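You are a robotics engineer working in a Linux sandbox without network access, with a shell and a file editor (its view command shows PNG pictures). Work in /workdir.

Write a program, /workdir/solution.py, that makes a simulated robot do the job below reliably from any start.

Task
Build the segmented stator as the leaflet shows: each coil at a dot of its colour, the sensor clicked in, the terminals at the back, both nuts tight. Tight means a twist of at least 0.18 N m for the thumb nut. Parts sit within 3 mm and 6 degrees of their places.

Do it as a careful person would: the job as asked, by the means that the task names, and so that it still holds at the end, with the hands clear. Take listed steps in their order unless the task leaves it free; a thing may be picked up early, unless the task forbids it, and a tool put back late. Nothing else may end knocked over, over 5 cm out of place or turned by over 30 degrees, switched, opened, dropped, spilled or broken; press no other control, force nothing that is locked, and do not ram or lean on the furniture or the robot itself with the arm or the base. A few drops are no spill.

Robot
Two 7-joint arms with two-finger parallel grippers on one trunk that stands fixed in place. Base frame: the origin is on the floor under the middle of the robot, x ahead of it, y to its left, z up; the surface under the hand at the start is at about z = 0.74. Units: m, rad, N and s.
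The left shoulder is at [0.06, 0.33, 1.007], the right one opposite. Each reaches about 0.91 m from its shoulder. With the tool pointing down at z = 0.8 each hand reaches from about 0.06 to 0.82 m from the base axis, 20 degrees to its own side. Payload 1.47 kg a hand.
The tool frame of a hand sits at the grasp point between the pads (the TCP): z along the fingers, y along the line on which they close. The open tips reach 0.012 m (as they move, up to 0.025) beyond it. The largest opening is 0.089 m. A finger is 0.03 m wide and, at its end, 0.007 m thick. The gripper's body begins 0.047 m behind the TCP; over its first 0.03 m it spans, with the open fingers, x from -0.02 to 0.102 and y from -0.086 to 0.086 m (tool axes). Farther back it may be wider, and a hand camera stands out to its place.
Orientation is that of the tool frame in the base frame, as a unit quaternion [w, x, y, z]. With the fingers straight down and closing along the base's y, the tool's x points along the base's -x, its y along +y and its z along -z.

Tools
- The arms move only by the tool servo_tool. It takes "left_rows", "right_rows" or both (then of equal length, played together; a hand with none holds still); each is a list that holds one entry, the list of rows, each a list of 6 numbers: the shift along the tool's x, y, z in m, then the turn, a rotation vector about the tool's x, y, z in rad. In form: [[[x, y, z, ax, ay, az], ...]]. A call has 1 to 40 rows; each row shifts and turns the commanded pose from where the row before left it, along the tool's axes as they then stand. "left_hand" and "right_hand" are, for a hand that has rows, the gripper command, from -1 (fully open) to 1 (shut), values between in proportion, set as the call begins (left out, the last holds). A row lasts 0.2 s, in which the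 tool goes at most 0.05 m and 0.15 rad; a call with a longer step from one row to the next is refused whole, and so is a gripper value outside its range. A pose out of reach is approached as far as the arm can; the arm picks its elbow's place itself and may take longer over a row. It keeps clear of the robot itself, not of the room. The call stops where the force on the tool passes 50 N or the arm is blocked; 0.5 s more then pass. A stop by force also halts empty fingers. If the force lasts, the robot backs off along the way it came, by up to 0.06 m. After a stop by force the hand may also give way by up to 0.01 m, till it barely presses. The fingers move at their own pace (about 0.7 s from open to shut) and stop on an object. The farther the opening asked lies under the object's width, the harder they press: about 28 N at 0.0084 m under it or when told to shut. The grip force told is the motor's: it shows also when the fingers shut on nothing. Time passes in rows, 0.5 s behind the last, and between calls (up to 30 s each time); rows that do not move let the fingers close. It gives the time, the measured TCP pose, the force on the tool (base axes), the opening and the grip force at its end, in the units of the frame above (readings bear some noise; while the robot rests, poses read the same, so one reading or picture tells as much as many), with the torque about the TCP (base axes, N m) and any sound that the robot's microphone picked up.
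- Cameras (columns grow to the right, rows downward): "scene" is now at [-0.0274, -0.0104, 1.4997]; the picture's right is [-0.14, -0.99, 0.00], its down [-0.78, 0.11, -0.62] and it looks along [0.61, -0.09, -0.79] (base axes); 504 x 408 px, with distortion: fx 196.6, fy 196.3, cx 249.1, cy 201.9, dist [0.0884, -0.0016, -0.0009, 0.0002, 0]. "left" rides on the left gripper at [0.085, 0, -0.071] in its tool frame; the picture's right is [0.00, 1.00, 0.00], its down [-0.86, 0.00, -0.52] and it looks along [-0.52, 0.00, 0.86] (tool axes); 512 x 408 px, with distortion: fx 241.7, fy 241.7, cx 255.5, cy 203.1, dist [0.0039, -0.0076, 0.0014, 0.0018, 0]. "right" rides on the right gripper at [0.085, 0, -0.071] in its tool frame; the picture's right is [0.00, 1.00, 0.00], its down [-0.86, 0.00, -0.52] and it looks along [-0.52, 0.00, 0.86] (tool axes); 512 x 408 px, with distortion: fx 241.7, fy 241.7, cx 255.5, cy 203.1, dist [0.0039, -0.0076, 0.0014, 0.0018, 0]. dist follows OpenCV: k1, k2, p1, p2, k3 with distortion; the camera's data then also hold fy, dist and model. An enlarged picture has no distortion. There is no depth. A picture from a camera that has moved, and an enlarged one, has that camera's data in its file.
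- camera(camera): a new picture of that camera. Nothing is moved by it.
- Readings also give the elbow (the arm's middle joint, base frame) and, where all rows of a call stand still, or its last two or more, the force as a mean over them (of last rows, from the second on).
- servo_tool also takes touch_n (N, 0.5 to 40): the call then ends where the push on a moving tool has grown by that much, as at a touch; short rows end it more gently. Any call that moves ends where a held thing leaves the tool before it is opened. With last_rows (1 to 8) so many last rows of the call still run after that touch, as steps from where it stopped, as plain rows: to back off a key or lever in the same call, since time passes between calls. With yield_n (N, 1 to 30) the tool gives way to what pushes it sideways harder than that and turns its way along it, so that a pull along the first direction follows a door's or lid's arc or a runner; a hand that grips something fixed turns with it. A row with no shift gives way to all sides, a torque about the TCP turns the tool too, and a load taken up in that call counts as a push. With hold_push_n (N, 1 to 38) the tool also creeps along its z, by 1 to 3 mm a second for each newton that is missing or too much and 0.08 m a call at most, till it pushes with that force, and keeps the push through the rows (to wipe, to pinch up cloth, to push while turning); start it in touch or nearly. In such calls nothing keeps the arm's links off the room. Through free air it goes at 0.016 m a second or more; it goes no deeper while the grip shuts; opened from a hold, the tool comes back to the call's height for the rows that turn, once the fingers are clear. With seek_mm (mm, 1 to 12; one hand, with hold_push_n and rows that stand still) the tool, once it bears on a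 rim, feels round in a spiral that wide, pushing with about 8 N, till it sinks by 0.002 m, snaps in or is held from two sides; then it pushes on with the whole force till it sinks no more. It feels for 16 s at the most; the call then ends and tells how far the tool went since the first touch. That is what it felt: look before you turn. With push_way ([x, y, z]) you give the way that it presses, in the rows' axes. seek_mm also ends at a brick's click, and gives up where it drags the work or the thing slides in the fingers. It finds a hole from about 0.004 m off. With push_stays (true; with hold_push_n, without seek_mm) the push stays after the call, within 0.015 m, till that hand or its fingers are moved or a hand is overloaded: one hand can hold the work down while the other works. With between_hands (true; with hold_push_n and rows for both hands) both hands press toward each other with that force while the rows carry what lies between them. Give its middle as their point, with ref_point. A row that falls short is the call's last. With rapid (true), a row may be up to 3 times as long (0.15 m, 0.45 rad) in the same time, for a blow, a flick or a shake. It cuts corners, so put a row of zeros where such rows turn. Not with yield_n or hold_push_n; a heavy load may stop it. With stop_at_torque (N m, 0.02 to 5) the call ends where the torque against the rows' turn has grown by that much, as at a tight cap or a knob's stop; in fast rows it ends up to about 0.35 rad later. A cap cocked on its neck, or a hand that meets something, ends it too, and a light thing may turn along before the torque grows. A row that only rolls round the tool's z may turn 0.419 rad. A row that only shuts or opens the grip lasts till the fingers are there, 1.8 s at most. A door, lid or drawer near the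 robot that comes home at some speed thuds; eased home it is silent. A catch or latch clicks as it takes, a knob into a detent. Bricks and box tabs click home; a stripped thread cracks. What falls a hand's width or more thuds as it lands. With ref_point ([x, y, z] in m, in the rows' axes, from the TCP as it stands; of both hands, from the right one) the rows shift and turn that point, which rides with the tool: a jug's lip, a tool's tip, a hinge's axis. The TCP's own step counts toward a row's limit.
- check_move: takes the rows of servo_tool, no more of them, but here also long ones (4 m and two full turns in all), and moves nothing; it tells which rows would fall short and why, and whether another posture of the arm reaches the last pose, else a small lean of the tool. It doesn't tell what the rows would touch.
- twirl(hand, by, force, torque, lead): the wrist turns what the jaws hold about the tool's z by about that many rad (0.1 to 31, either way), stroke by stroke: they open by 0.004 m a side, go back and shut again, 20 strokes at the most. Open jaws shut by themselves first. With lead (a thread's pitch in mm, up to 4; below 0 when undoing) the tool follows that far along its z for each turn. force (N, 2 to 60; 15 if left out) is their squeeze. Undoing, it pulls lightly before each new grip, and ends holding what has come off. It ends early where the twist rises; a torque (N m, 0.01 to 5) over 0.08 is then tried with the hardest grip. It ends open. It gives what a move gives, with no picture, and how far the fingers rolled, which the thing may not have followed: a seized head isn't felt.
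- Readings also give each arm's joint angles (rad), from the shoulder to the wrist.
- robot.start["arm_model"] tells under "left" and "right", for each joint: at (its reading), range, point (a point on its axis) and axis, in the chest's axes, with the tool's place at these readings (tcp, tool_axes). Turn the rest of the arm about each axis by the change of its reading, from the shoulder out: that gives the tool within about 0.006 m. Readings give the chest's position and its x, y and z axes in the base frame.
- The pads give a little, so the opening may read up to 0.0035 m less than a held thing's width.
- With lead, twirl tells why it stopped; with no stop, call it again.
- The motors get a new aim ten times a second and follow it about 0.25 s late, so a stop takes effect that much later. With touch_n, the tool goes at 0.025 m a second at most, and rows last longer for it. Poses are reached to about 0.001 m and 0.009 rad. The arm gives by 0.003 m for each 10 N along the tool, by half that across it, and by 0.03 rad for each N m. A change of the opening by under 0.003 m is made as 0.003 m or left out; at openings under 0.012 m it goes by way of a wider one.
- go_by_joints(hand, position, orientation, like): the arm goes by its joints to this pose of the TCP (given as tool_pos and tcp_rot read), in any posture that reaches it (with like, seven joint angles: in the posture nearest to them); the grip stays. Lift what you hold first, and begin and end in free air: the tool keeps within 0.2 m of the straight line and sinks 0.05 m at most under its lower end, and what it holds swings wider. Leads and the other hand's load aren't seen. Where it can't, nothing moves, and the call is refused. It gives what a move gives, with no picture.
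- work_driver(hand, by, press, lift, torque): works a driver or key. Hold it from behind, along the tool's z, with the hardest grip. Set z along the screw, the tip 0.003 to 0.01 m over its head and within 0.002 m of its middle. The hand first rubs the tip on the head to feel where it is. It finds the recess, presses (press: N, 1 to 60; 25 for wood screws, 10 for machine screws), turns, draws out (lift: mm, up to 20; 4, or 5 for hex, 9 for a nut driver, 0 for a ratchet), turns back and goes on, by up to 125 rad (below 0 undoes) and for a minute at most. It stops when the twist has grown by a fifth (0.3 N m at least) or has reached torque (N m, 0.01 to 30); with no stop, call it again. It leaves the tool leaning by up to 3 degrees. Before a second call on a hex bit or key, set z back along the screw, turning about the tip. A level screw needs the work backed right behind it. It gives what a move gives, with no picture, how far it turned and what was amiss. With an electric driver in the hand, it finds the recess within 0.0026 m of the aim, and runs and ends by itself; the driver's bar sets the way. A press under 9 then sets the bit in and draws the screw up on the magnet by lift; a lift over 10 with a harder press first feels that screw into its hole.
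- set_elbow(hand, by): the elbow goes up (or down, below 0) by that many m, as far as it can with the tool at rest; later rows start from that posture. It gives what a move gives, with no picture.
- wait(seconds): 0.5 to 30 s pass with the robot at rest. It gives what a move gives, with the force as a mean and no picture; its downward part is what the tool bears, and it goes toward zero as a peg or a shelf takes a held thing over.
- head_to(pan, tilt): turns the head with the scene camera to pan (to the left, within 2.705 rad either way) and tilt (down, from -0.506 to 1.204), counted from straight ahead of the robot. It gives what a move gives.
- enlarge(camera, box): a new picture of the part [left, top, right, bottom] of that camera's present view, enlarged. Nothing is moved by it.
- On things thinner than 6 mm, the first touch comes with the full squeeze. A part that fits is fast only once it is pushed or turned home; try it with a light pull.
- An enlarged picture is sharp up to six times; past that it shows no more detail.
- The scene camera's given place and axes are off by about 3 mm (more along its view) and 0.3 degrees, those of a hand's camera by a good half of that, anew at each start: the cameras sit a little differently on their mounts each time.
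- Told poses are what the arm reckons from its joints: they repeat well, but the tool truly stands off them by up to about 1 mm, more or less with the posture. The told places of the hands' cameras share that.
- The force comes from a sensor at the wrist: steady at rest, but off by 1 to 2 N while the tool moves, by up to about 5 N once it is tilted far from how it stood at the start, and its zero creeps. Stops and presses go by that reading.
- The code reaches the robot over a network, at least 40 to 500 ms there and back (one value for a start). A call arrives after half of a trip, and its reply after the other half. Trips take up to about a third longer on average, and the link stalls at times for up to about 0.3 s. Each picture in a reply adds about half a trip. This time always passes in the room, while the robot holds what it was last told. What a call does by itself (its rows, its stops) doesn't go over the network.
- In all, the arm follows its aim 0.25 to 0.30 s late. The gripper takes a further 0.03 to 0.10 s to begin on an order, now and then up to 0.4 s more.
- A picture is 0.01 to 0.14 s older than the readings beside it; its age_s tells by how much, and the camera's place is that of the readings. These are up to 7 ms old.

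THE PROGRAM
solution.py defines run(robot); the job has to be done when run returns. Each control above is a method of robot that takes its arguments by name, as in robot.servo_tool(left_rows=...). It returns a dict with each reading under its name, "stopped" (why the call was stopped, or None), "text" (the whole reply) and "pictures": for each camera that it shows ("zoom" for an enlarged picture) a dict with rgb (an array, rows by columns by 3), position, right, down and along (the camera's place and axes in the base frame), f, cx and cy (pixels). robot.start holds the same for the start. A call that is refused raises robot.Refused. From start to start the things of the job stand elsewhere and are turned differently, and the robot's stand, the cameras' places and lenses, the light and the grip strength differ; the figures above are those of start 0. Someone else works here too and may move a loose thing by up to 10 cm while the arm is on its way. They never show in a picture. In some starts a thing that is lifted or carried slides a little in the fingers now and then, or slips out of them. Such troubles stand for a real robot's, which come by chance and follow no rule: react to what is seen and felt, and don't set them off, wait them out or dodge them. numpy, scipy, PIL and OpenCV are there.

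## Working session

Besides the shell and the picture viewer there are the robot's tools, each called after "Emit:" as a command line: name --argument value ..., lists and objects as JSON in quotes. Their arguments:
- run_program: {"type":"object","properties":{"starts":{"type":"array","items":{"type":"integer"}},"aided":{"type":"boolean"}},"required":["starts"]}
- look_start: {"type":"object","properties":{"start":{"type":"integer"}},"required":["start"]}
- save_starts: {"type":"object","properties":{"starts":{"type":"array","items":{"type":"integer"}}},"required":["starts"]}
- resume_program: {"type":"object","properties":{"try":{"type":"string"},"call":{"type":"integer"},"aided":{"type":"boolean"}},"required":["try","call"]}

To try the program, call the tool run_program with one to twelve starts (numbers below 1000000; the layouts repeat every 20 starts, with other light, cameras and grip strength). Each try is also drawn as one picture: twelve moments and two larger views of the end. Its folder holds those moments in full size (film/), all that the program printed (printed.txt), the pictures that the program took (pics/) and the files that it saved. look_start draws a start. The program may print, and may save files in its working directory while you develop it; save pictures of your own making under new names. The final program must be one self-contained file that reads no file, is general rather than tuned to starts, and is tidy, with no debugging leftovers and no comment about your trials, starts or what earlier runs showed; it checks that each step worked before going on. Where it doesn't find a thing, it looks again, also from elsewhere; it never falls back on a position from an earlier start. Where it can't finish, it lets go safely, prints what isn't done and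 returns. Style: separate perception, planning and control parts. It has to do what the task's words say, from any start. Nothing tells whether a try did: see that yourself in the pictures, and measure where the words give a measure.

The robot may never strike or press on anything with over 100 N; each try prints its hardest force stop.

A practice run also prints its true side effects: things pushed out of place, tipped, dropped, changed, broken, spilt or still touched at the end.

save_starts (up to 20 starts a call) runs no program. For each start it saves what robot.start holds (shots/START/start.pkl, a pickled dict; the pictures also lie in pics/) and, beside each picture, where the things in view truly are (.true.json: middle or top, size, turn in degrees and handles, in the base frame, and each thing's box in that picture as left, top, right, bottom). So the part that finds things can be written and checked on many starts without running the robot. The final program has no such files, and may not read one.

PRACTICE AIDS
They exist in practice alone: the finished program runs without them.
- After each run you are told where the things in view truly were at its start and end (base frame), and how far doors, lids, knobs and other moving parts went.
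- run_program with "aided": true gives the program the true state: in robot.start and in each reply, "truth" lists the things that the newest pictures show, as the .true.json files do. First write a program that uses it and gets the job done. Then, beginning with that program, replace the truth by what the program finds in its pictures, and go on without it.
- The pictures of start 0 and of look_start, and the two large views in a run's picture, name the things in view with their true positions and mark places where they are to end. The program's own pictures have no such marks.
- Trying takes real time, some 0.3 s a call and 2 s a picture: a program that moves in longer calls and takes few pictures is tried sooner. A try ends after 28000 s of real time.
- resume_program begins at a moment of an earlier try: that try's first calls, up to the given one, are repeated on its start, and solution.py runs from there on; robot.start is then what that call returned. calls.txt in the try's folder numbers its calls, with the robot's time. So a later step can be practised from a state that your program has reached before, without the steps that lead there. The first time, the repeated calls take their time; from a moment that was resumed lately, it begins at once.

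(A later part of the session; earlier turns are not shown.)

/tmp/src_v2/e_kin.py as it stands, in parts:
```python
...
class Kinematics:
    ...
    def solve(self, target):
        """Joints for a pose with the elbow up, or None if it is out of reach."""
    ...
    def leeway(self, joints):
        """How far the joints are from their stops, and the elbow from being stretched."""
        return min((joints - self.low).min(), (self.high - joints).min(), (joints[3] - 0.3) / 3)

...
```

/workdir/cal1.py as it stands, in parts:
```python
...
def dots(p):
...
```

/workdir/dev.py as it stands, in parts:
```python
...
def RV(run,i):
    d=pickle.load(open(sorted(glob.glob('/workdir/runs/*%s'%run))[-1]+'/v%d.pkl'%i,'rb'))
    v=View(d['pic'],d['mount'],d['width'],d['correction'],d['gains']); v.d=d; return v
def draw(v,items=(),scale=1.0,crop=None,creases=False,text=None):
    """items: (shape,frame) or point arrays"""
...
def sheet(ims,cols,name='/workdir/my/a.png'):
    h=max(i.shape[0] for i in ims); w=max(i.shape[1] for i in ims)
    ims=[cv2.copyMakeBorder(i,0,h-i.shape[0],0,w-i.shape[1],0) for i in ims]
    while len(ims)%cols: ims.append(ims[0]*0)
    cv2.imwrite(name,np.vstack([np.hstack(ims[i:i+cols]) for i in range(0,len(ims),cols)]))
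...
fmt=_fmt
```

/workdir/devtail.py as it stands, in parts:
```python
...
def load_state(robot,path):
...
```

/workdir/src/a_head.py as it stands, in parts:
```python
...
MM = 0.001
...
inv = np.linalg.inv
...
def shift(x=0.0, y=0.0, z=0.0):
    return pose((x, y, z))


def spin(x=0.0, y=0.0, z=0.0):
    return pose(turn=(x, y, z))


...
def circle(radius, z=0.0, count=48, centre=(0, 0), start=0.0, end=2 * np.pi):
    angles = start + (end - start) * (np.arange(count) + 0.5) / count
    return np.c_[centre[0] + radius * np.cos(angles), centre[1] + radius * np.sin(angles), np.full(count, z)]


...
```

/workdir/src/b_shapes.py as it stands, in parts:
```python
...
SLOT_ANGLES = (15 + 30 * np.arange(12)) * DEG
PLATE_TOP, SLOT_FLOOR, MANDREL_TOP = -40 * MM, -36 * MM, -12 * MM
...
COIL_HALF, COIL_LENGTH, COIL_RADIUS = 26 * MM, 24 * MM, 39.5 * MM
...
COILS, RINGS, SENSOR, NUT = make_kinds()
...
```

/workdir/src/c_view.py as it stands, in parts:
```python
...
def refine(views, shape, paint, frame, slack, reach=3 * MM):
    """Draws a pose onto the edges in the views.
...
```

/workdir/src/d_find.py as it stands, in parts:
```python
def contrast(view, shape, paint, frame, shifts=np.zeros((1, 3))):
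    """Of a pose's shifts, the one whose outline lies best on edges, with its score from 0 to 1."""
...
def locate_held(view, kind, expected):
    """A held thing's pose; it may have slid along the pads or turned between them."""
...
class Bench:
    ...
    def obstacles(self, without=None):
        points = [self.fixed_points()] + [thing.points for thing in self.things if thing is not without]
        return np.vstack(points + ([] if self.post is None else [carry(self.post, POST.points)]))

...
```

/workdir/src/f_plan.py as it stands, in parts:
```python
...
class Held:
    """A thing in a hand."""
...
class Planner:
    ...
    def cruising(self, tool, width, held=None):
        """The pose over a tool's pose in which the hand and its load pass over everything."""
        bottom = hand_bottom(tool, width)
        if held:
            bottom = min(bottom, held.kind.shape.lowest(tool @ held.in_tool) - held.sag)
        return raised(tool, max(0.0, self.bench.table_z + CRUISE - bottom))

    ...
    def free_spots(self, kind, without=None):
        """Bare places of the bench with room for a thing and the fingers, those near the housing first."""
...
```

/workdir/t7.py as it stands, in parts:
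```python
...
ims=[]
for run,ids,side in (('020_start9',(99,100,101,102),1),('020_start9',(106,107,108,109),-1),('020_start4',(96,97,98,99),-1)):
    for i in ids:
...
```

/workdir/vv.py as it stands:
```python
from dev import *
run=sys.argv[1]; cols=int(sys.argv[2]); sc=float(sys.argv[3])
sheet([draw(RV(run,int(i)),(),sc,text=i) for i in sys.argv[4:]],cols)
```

```bash
cd /workdir; ls runs/021_start100 | head -30; python sm.py 021 | cut -c1-200 | awk '!s[substr($0,index($0,"]"))]++' | head -60
```

```text
calls.txt
film
film.png
log.txt
pics
printed.txt
solution.py
state_red_coil_in_slot_10.pkl
state_red_coil_in_slot_11.pkl
state_red_coil_in_slot_4.pkl
state_red_coil_in_slot_5.pkl
state_yellow_coil_in_slot_1.pkl
texts.txt
v0.pkl
v1.pkl
v10.pkl
v11.pkl
v12.pkl
v13.pkl
v14.pkl
v15.pkl
v16.pkl
v17.pkl
v18.pkl
v19.pkl
v2.pkl
v20.pkl
v21.pkl
v22.pkl
v23.pkl
== 021_start100 [336 c179 v41] TROUBLE
   red_coil_in_slot_10 puts 2
   red_coil_in_slot_11 puts 2
   [336 c179 v41] yellow_coil_in_slot_1 TROUBLE no hand has room to take the yellow coil
   heard: []
== 021_start105 [1168 c537 v146] TROUB
   [749 c362 v70] yellow_ring TROUBLE the fingers met something 6 mm over their place at the yellow ring
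   [818 c394 v80] blue_ring TROUBLE go_by_joints was refused: it found no way there; nothing moved
   [118 c64 v24] red_coil_in_slot_4 held 0.29 [0.65, 0.92, 0.03, -0.27, 0.02, -0.02, 23.9]
   [118 c64 v24] red_coil_in_slot_4 TROUBLE the red coil is not seen between the fingers
   [123 c68 v25] red_coil_in_slot_4 held 0.7400 [0.85, 0.89, 4.02, -0.15, 0.96, 0.07, 23.9]
   red_coil_in_slot_4 puts 2
   [384 c224 v48] yellow_coil_in_slot_12 TROUBLE the yellow coil has left the fingers
   [391 c227 v49] yellow_coil_in_slot_12 found yellow coil <[531.6, 56.4, 756.0] y-28.6 t90.1> 0.59
   [405 c232 v51] yellow_coil_in_slot_12 seen yellow coil <[530.5, 56.2, 756.7] y-24.5 t92.5> 0.22 [-1.1, -0.17, 0.71]
   [405 c232 v51] yellow_coil_in_slot_12 TROUBLE the yellow coil is no longer where it was seen
   [410 c235 v52] yellow_coil_in_slot_12 found yellow coil <[535.0, 60.6, 755.7] y135.3 t90.0> 0.62
   [410 c235 v52] yellow_coil_in_slot_12 TROUBLE no hand has room to take the yellow coil
   [339 c191 v42] yellow_coil_in_slot_6 held 0.8000 [0.34, 0.46, 3.3, 0.21, -1.27, 0.02, 24.0]
   yellow_coil_in_slot_12 puts 2
   [690 c395 v72] red_ring TROUBLE the red ring has left the fingers
   [757 c424 v86] red_ring TROUBLE no red ring was found
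```

View /workdir/start0/pics/000_scene.png

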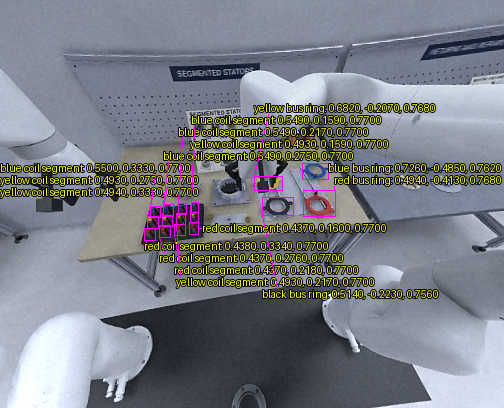

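```bash
cd /workdir && cat > off.py <<'EOF'
from dev import *
class FakeRobot:
    start=pickle.load(open('/workdir/shots/0/start.pkl','rb'))
    class Refused(Exception): pass
def ST(run,name):
    return load_state(FakeRobot,sorted(glob.glob('/workdir/runs/*%s'%run))[-1]+'/state_%s.pkl'%name)
EOF
cat > t8.py <<'EOF'
from off import *
b=ST('021_start100','yellow_coil_in_slot_1')
be=b.bench; P=b.planner
print(fmt(be.housing))
for slot in range(12):
    f=be.housing@spin(z=SLOT_ANGLES[slot]) @ shift(COIL_RADIUS, 0, SLOT_FLOOR + COIL_HALF)
    out=[]
    for n,k in P.kinematics.items():
        for g in COILS['red'].grasps[:2]:
            tool=f@g.tool; held=Held(COILS['red'],inv(g.tool),g.width)
            js=[k.solve(t) for t in (tool,P.cruising(tool,g.width,held))]
            out.append([None if j is None else round(k.leeway(j),2) for j in js])
    print(slot,be.dots[slot],out, (P.cruising(tool,g.width,held)[2,3]-tool[2,3]))
print(k.low,k.high)
EOF
python t8.py; tail -12 runs/021_start100/log.txt | cut -c1-220
```

```text
<[644.9, -8.8, 787.9] y0.1 t0.0>
0 yellow [[np.float64(0.18), None], [np.float64(0.18), None], [np.float64(0.19), None], [np.float64(0.19), None]] 0.11638335414594059
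1 blue [[np.float64(0.19), None], [np.float64(0.19), None], [np.float64(0.23), np.float64(0.17)], [np.float64(0.25), np.float64(0.17)]] 0.11638335414594059
2 blue [[np.float64(0.23), np.float64(0.12)], [np.float64(0.23), np.float64(0.12)], [np.float64(0.12), np.float64(0.12)], [np.float64(0.31), np.float64(0.25)]] 0.11638335414594059
3 red [[np.float64(0.21), np.float64(0.21)], [np.float64(0.28), np.float64(0.21)], [np.float64(0.35), np.float64(0.3)], [np.float64(0.35), np.float64(0.3)]] 0.11638335414594059
4 red [[np.float64(0.14), np.float64(0.14)], [np.float64(0.33), np.float64(0.27)], [np.float64(0.38), np.float64(0.32)], [np.float64(0.38), np.float64(0.32)]] 0.11638335414594059
5 yellow [[np.float64(0.37), np.float64(0.32)], [np.float64(0.37), np.float64(0.32)], [np.float64(0.38), np.float64(0.32)], [np.float64(0.38), np.float64(0.32)]] 0.11638335414594059
6 yellow [[np.float64(0.4), np.float64(0.34)], [np.float64(0.4), np.float64(0.34)], [np.float64(0.35), np.float64(0.3)], [np.float64(0.35), np.float64(0.3)]] 0.11638335414594059
7 blue [[np.float64(0.39), np.float64(0.34)], [np.float64(0.39), np.float64(0.34)], [np.float64(0.31), np.float64(0.24)], [np.float64(0.11), np.float64(0.11)]] 0.11638335414594059
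8 blue [[np.float64(0.37), np.float64(0.32)], [np.float64(0.37), np.float64(0.32)], [np.float64(0.25), np.float64(0.17)], [np.float64(0.23), np.float64(0.17)]] 0.11638335414594059
9 red [[np.float64(0.33), np.float64(0.27)], [np.float64(0.09), np.float64(0.09)], [np.float64(0.19), None], [np.float64(0.19), None]] 0.11638335414594059
10 red [[np.float64(0.28), np.float64(0.2)], [np.float64(0.25), np.float64(0.2)], [np.float64(0.14), None], [np.float64(0.14), None]] 0.11638335414594059
11 yellow [[np.float64(0.22), np.float64(0.11)], [np.float64(0.22), np.float64(0.11)], [np.float64(0.14), None], [np.float64(0.14), None]] 0.11638335414594059
[-3.0543 -2.0246 -3.0543 -0.0524 -3.0543 -1.6581 -3.0543] [3.0543 2.0595 3.0543 3.1591 3.0543 3.1067 3.0543]
[336 c179 v41] TROUBLE no hand has room to take the yellow coil
[336 c179 v41] TROUBLE no hand has room to take the yellow coil
[336 c179 v41] TROUBLE no hand has room to take the yellow coil
[336 c179 v41] TROUBLE no hand has room to take the yellow coil
[336 c179 v41] TROUBLE no hand has room to take the yellow coil
[336 c179 v41] TROUBLE no hand has room to take the yellow coil
[336 c179 v41] TROUBLE no hand has room to take the yellow coil
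[336 c179 v41] TROUBLE no hand has room to take the yellow coil
[336 c179 v41] TROUBLE no hand has room to take the yellow coil
[336 c179 v41] TROUBLE no hand has room to take the yellow coil
[336 c179 v41] TROUBLE no hand has room to take the yellow coil
[336 c179 v41] TROUBLE no hand has room to take the yellow coil
```

```bash
cd /workdir && head -32 runs/021_start105/log.txt | cut -c1-200; python vv.py 021_start105 3 0.6 8 9 10 11 12 81
```

```text
[45 c20 v7] cal right [0.5454, -0.0602, 0.7881] 0.06 0.7881 [3.95, 0.12, -0.02] [-0.0, 0.01, 0.14] [1.3, 1.28, 1.17] 0.09 [12, 12, 12, 12, 11, 11] ['yellow', 'blue', 'blue', 'red', 'red', 'yellow', 'y
[100 c49 v19] cal left [0.5447, -0.06, 0.7883] -0.14 0.7882 [0.63, 1.03, 1.43] [-0.18, 0.17, 0.0] [1.32, 1.3, 1.18] 0.14 [12, 12, 12, 12, 12, 12] ['yellow', 'blue', 'blue', 'red', 'red', 'yellow', 'ye
[114 c55 v21] yellow ring <[628.2, -264.0, 754.3] y-170.8 t7.3> 0.99
[114 c55 v21] red ring <[470.9, -557.2, 754.0] y91.5 t9.5> 1.00
[114 c55 v21] black ring <[424.3, -315.7, 759.2] y3.7 t0.3> 0.95
[114 c55 v21] thumb nut <[346.2, -193.6, 752.8] y73.8 t0.2> 1.00
[114 c55 v21] blue coil <[467.5, 142.1, 769.1] y10.0 t0.3> 0.92
[114 c55 v21] sensor <[404.1, -48.7, 771.2] y80.3 t0.0> 1.00
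[114 c55 v21] thumb nut <[336.8, 49.0, 752.8] y130.5 t0.2> 1.00
[114 c55 v21] grey ring <[620.5, 160.4, 759.0] y0.5 t0.3> 0.92
[114 c55 v21] red coil <[355.2, 130.4, 769.5] y15.4 t0.9> 0.94
[114 c55 v21] red coil <[349.0, 188.4, 769.5] y10.9 t1.4> 0.8571
[114 c55 v21] red coil <[342.2, 245.8, 769.3] y9.7 t0.6> 0.91
[114 c55 v21] red coil <[336.1, 303.5, 769.4] y6.9 t0.9> 0.96
[114 c55 v21] yellow coil <[410.5, 136.2, 769.1] y12.4 t1.2> 0.97
[114 c55 v21] yellow coil <[397.9, 251.7, 769.4] y7.4 t0.6> 0.8868
[114 c55 v21] yellow coil <[391.3, 309.5, 769.3] y4.4 t0.8> 0.8565
[114 c55 v21] yellow coil <[405.1, 193.1, 769.2] y8.6 t1.4> 0.8936
[114 c55 v21] blue coil <[460.1, 199.3, 769.0] y6.0 t1.1> 0.8333
[114 c55 v21] blue coil <[454.3, 257.0, 768.7] y3.1 t1.1> 0.92
[114 c55 v21] blue coil <[448.4, 315.1, 768.9] y1.3 t1.0> 0.8792
[114 c55 v21] STATE red_coil_in_slot_4
[129 c60 v23] seen red coil <[355.5, 129.8, 769.8] y15.2 t0.2> 0.8766 [0.35, -0.55, 0.33]
[137 c64 v23] grip red coil left 0.60 0.60 left -0.23 width 23.90 [0.1, -0.3, 0.8] [0.61, -0.09, -0.03, 2.66, -0.01, 0.58, 2.42]
[149 c68 v24] held 0.7630 [0.64, -0.23, 0.21] [-0.66, -0.16, 0.01] 23.90 [0.64, 0.46, 0.01, 1.66, -0.02, 1.02, -2.23]
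[149 c68 v24] dots 9 [-0.19, -0.02, -0.25] -0.00 0.05
[155 c70 v24] put [0.0, 0.0] height 0.00 left 0.49 [0.1, -0.5, 0.5] [0.36, -0.29]
[162 c74 v24] press -0.21 [-0.2, -0.1, 0.9] []
[162 c74 v24] STATE red_coil_in_slot_5
[175 c80 v26] seen red coil <[349.0, 187.6, 770.0] y12.1 t0.2> 0.8825 [-0.02, -0.81, 0.48]
[183 c84 v26] grip red coil left 0.00 1.25 left -0.35 width 23.90 [0.4, -0.4, 0.7] [0.44, -0.19, 0.02, 2.76, 0.0, 0.58, 2.24]
[194 c88 v27] held 0.7985 [0.53, -0.21, 0.47] [-0.55, -0.09, 0.09] 23.90 [0.63, 0.45, 0.05, 1.67, -0.03, 1.02, -1.66]
```

View /workdir/my/a.png

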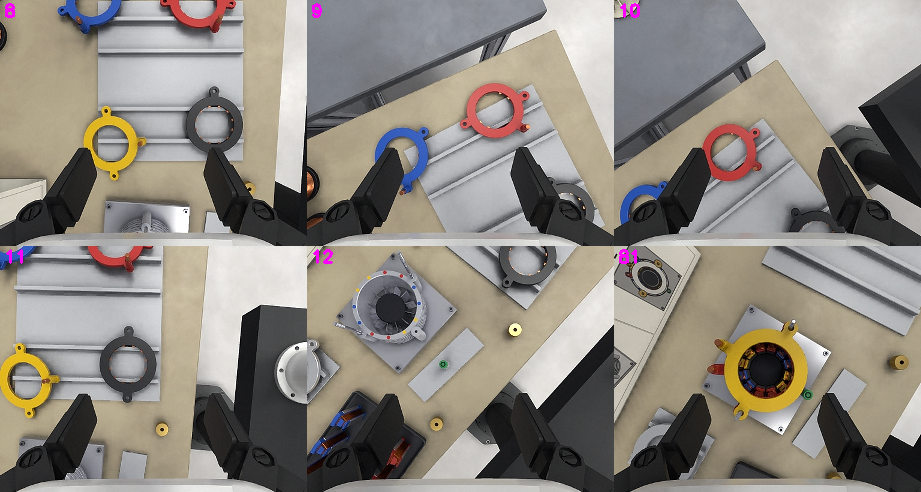

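```bash
cd /workdir && cat > t8.py <<'EOF'
from dev import *
ims=[]
for i in (49,50,51,52):
    v=RV('021_start110',i); p=np.array([[0.533,0.059,0.756]])
    im=draw(v,[p],2.0 if i in (49,52) else 0.9,crop=400,text=i); ims.append(im)
for i in (73,74,75,76):
    v=RV('021_start117',i); p=np.array([[0.588,-0.151,0.793]])
    im=draw(v,[p],2.0,crop=400,text=i); ims.append(im)
sheet(ims,4)
EOF
python t8.py; grep -n -B6 -A3 "left the fingers" runs/021_start110/log.txt runs/021_start117/log.txt runs/020_start9/log.txt | cut -c1-190
```

```text
runs/021_start110/log.txt-77-[341 c204 v46] dots 8 [-0.15, 0.01, 0.04] 0.00 0.05
runs/021_start110/log.txt-78-[346 c206 v46] put [0.0, 0.0] height 9.00 left -0.38 [-0.8, -0.1, -1.4] [-0.55, -0.77]
runs/021_start110/log.txt-79-[351 c210 v46] press -0.10 [-0.4, 0.4, 0.0] []
runs/021_start110/log.txt-80-[351 c210 v46] STATE yellow_coil_in_slot_12
runs/021_start110/log.txt-81-[368 c218 v48] seen yellow coil <[524.5, 210.9, 770.0] y-9.1 t0.2> 0.8368 [0.61, 0.01, 0.3]
runs/021_start110/log.txt-82-[380 c222 v48] grip yellow coil left 0.00 0.00 left -0.62 width 23.90 [0.1, 0.1, 0.2] [0.24, 0.27, 0.01, 2.19, -0.01, 0.68, 1.67]
runs/021_start110/log.txt:83:[384 c224 v48] TROUBLE the yellow coil has left the fingers
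runs/021_start110/log.txt-84-[391 c227 v49] found yellow coil <[531.6, 56.4, 756.0] y-28.6 t90.1> 0.59
runs/021_start110/log.txt-85-[405 c232 v51] seen yellow coil <[530.5, 56.2, 756.7] y-24.5 t92.5> 0.22 [-1.1, -0.17, 0.71]
runs/021_start110/log.txt-86-[405 c232 v51] TROUBLE the yellow coil is no longer where it was seen
--
runs/021_start117/log.txt-126-[657 c377 v69] dots 4 [-0.11, -0.05, 0.0] 0.01 0.02
runs/021_start117/log.txt-127-[661 c379 v69] put [0.0, 0.0] height 0.50 left 0.57 [-0.1, 0.0, -0.5] [-0.1, -0.21]
runs/021_start117/log.txt-128-[663 c382 v70] seated black ring 0.7207 <[-0.2, -0.6, -0.4] y0.2 t0.2>
runs/021_start117/log.txt-129-[663 c382 v70] STATE red_ring
runs/021_start117/log.txt-130-[677 c389 v72] seen red ring <[419.3, -501.8, 758.5] y-74.2 t0.3> 0.8928 [-0.92, -0.09, -0.2]
runs/021_start117/log.txt-131-[684 c393 v72] grip red ring right 0.00 0.12 left -0.10 width 20.00 [-0.5, -0.2, -0.2] [-0.41, 0.21, -0.11, 2.4, 0.04, 0.52, -0.83]
runs/021_start117/log.txt:132:[690 c395 v72] TROUBLE the red ring has left the fingers
runs/021_start117/log.txt-133-[757 c424 v86] TROUBLE no red ring was found
runs/021_start117/log.txt-134-[823 c452 v100] TROUBLE no red ring was found
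runs/021_start117/log.txt-135-[888 c480 v114] TROUBLE no red ring was found
--
runs/020_start9/log.txt-105-[473 c279 v57] put [0.0, 0.0] height 10.00 left 1.48 [0.1, -0.1, -1.7] [-0.42, -0.61]
runs/020_start9/log.txt-106-[478 c283 v57] press -0.06 [0.1, 0.0, 0.3] []
runs/020_start9/log.txt-107-[478 c283 v57] STATE sensor
runs/020_start9/log.txt-108-[484 c288 v59] seen sensor <[269.6, -68.6, 747.9] y-99.2 t92.3> 1.00 [-0.12, -0.19, -1.42]
runs/020_start9/log.txt-109-[484 c288 v59] post None
runs/020_start9/log.txt-110-[497 c292 v59] grip sensor left 1.00 1.42 left 0.7049 width 14.00 [0.1, -0.8, 0.3] [0.86, 0.26, 0.02, 2.51, 1.85, 0.65, -2.64]
runs/020_start9/log.txt:111:[499 c293 v59] TROUBLE the sensor has left the fingers
runs/020_start9/log.txt-112-[502 c296 v60] found sensor <[248.1, -86.6, 749.5] y-103.8 t90.6> 0.95
runs/020_start9/log.txt-113-[510 c300 v62] seen sensor <[248.1, -86.2, 748.1] y-106.7 t91.9> 1.00 [-0.01, 0.3, -1.37]
runs/020_start9/log.txt-114-[510 c300 v62] post None
--
runs/020_start9/log.txt-148-[687 c400 v82] dots 3 [-0.08, -0.2, -0.04] -0.01 0.04
runs/020_start9/log.txt-149-[691 c402 v82] put [0.0, 0.0] height 0.00 left 0.50 [-1.7, 0.9, -0.3] [-0.1, -0.65]
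runs/020_start9/log.txt-150-[693 c405 v83] seated blue ring 0.92 <[1.2, -0.5, -0.4] y-0.2 t0.1>
runs/020_start9/log.txt-151-[693 c405 v83] STATE grey_ring
runs/020_start9/log.txt-152-[698 c409 v85] seen grey ring <[564.5, 135.1, 759.3] y166.6 t0.2> 0.8361 [-0.8, 0.63, 0.48]
runs/020_start9/log.txt-153-[705 c413 v85] grip grey ring right 0.00 0.12 left 0.91 width 20.00 [-0.6, 1.1, 0.2] [0.8, 0.87, 0.01, 1.3, -0.01, 0.97, 2.62]
runs/020_start9/log.txt:154:[706 c414 v85] TROUBLE the grey ring has left the fingers
runs/020_start9/log.txt-155-[711 c418 v86] found grey ring <[559.8, 134.2, 759.1] y167.3 t0.8> 0.99
runs/020_start9/log.txt-156-[715 c422 v88] seen grey ring <[559.5, 134.2, 759.1] y167.3 t0.3> 0.8454 [-0.27, 0.0, 0.03]
runs/020_start9/log.txt-157-[722 c426 v88] grip grey ring right 0.00 0.12 left -0.17 width 20.00 [-0.2, 1.0, 0.2] [0.82, 0.86, -0.02, 1.33, 0.02, 0.95, 2.59]
```

View /workdir/my/a.png

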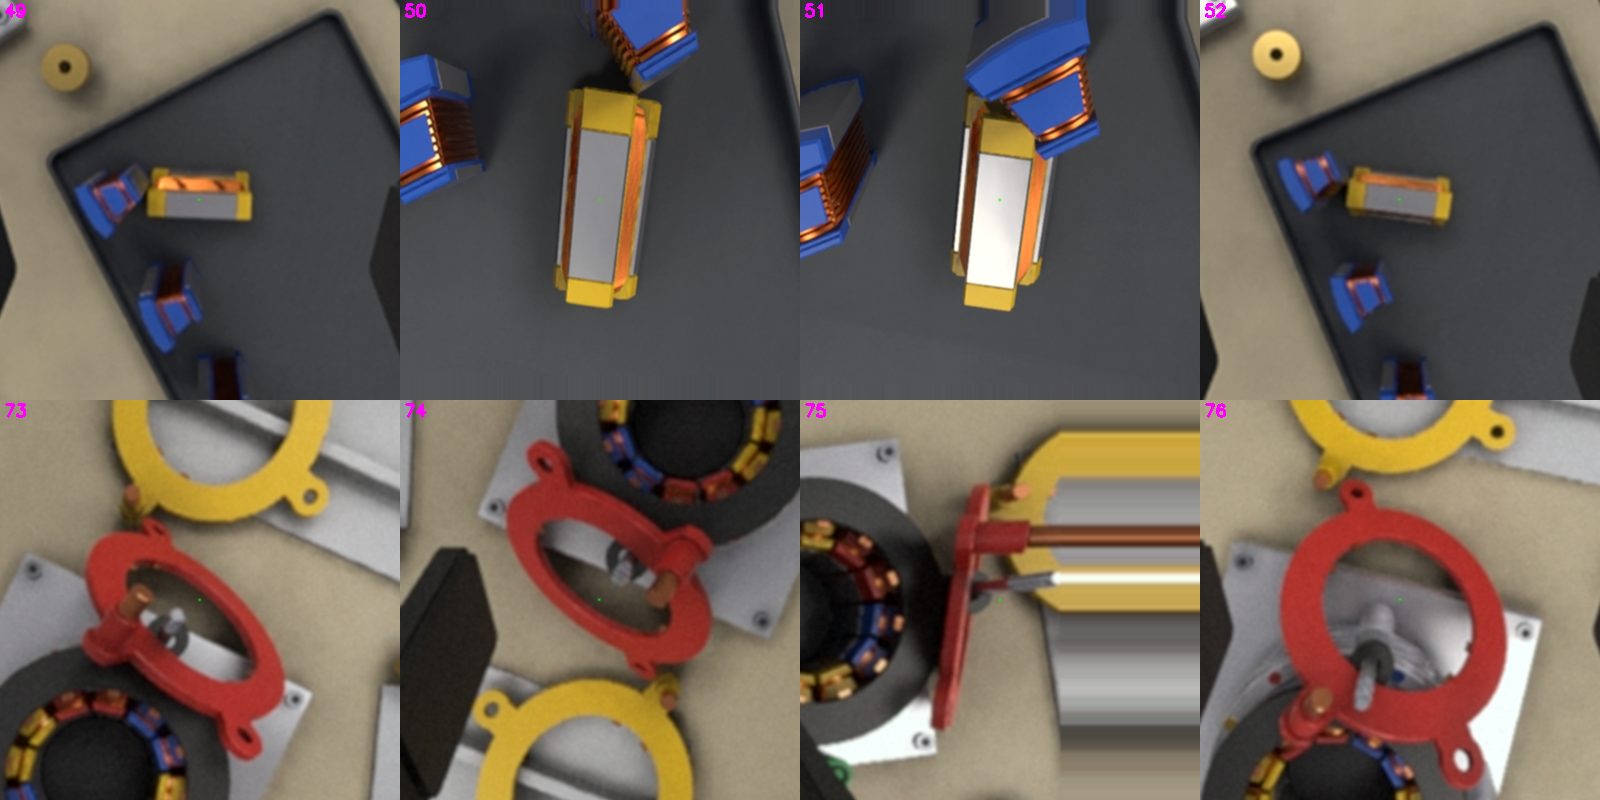

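```bash
cd /workdir && cat > t8.py <<'EOF'
from off import *
v=RV('021_start110',24); n,it,w=v.d['held']; k=KINDS[n]
f=locate_held(v,k,v.tool@it); print(f.support)
for s in (0,2,3,4,5):
    g=shift(*v.tool[:3,2]*s*MM)@v.tool@it
    r=refine([v],k.shape,k.paint,g,[2*MM]*3+[0.03]*3,2*MM); print(s,round(contrast(v,k.shape,k.paint,g)[0],2),round(r.support,2),((inv(v.tool)@r.frame)[:3,3]-it[:3,3])/MM)
ims=[draw(v,[(k.shape,shift(*v.tool[:3,2]*4*MM)@v.tool@it)],1.5,crop=340)]
for run,st in (('021_start110','yellow_coil_in_slot_12'),('021_start117','red_ring'),('021_start105','blue_ring'),('020_start4','red_ring')):
    b=ST(run,st); be=b.bench
    im=np.uint8(be.bare*160)[...,None].repeat(3,2)
    c=np.round((be.obstacles()[:,:2]-be.cells[0,0,:2])/0.005).astype(int); c=c[np.all((c>=0)&(c<im.shape[:2]),axis=1)]; im[tuple(c.T)]=(0,0,255)
    for s in b.planner.free_spots(RINGS['red']):
        q=np.round((s[:2]-be.cells[0,0,:2])/0.005).astype(int); cv2.circle(im,(int(q[1]),int(q[0])),11,(0,255,0),1)
    ims.append(cv2.resize(im[::-1,::-1].copy(),None,fx=1.7,fy=1.7,interpolation=0))
sheet(ims,3)
EOF
python t8.py; grep -A12 "go_by_joints" runs/021_start105/texts.txt | tail -5 | cut -c1-200; grep -i -h "short\|out of reach" runs/02*/texts.txt | cut -c1-200 | sort | uniq -c | head
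```

```text
0.29333333333333333
0 -0.12 0.29 [0.7137 0.9224 0.0371]
2 -0.12 0.66 [0.9701 0.9054 3.7757]
3 -0.08 0.68 [0.8693 0.9071 3.9493]
4 0.07 0.68 [0.7828 0.9073 4.105 ]
5 0.14 0.69 [0.6921 0.9078 4.2612]
left_joint angles: [-1.011, -0.333, -0.028, 2.054, -0.014, 1.419, 1.805]
left_elbow: [0.0339, 0.2921, 1.3009]
right_tool_pos: [0.2494, -0.6597, 1.0799]
right_tcp_rot: [-0.001, -0.149, 0.989, -0.001]
right_wrist_force: [0.0, -0.2, 0.4]
```

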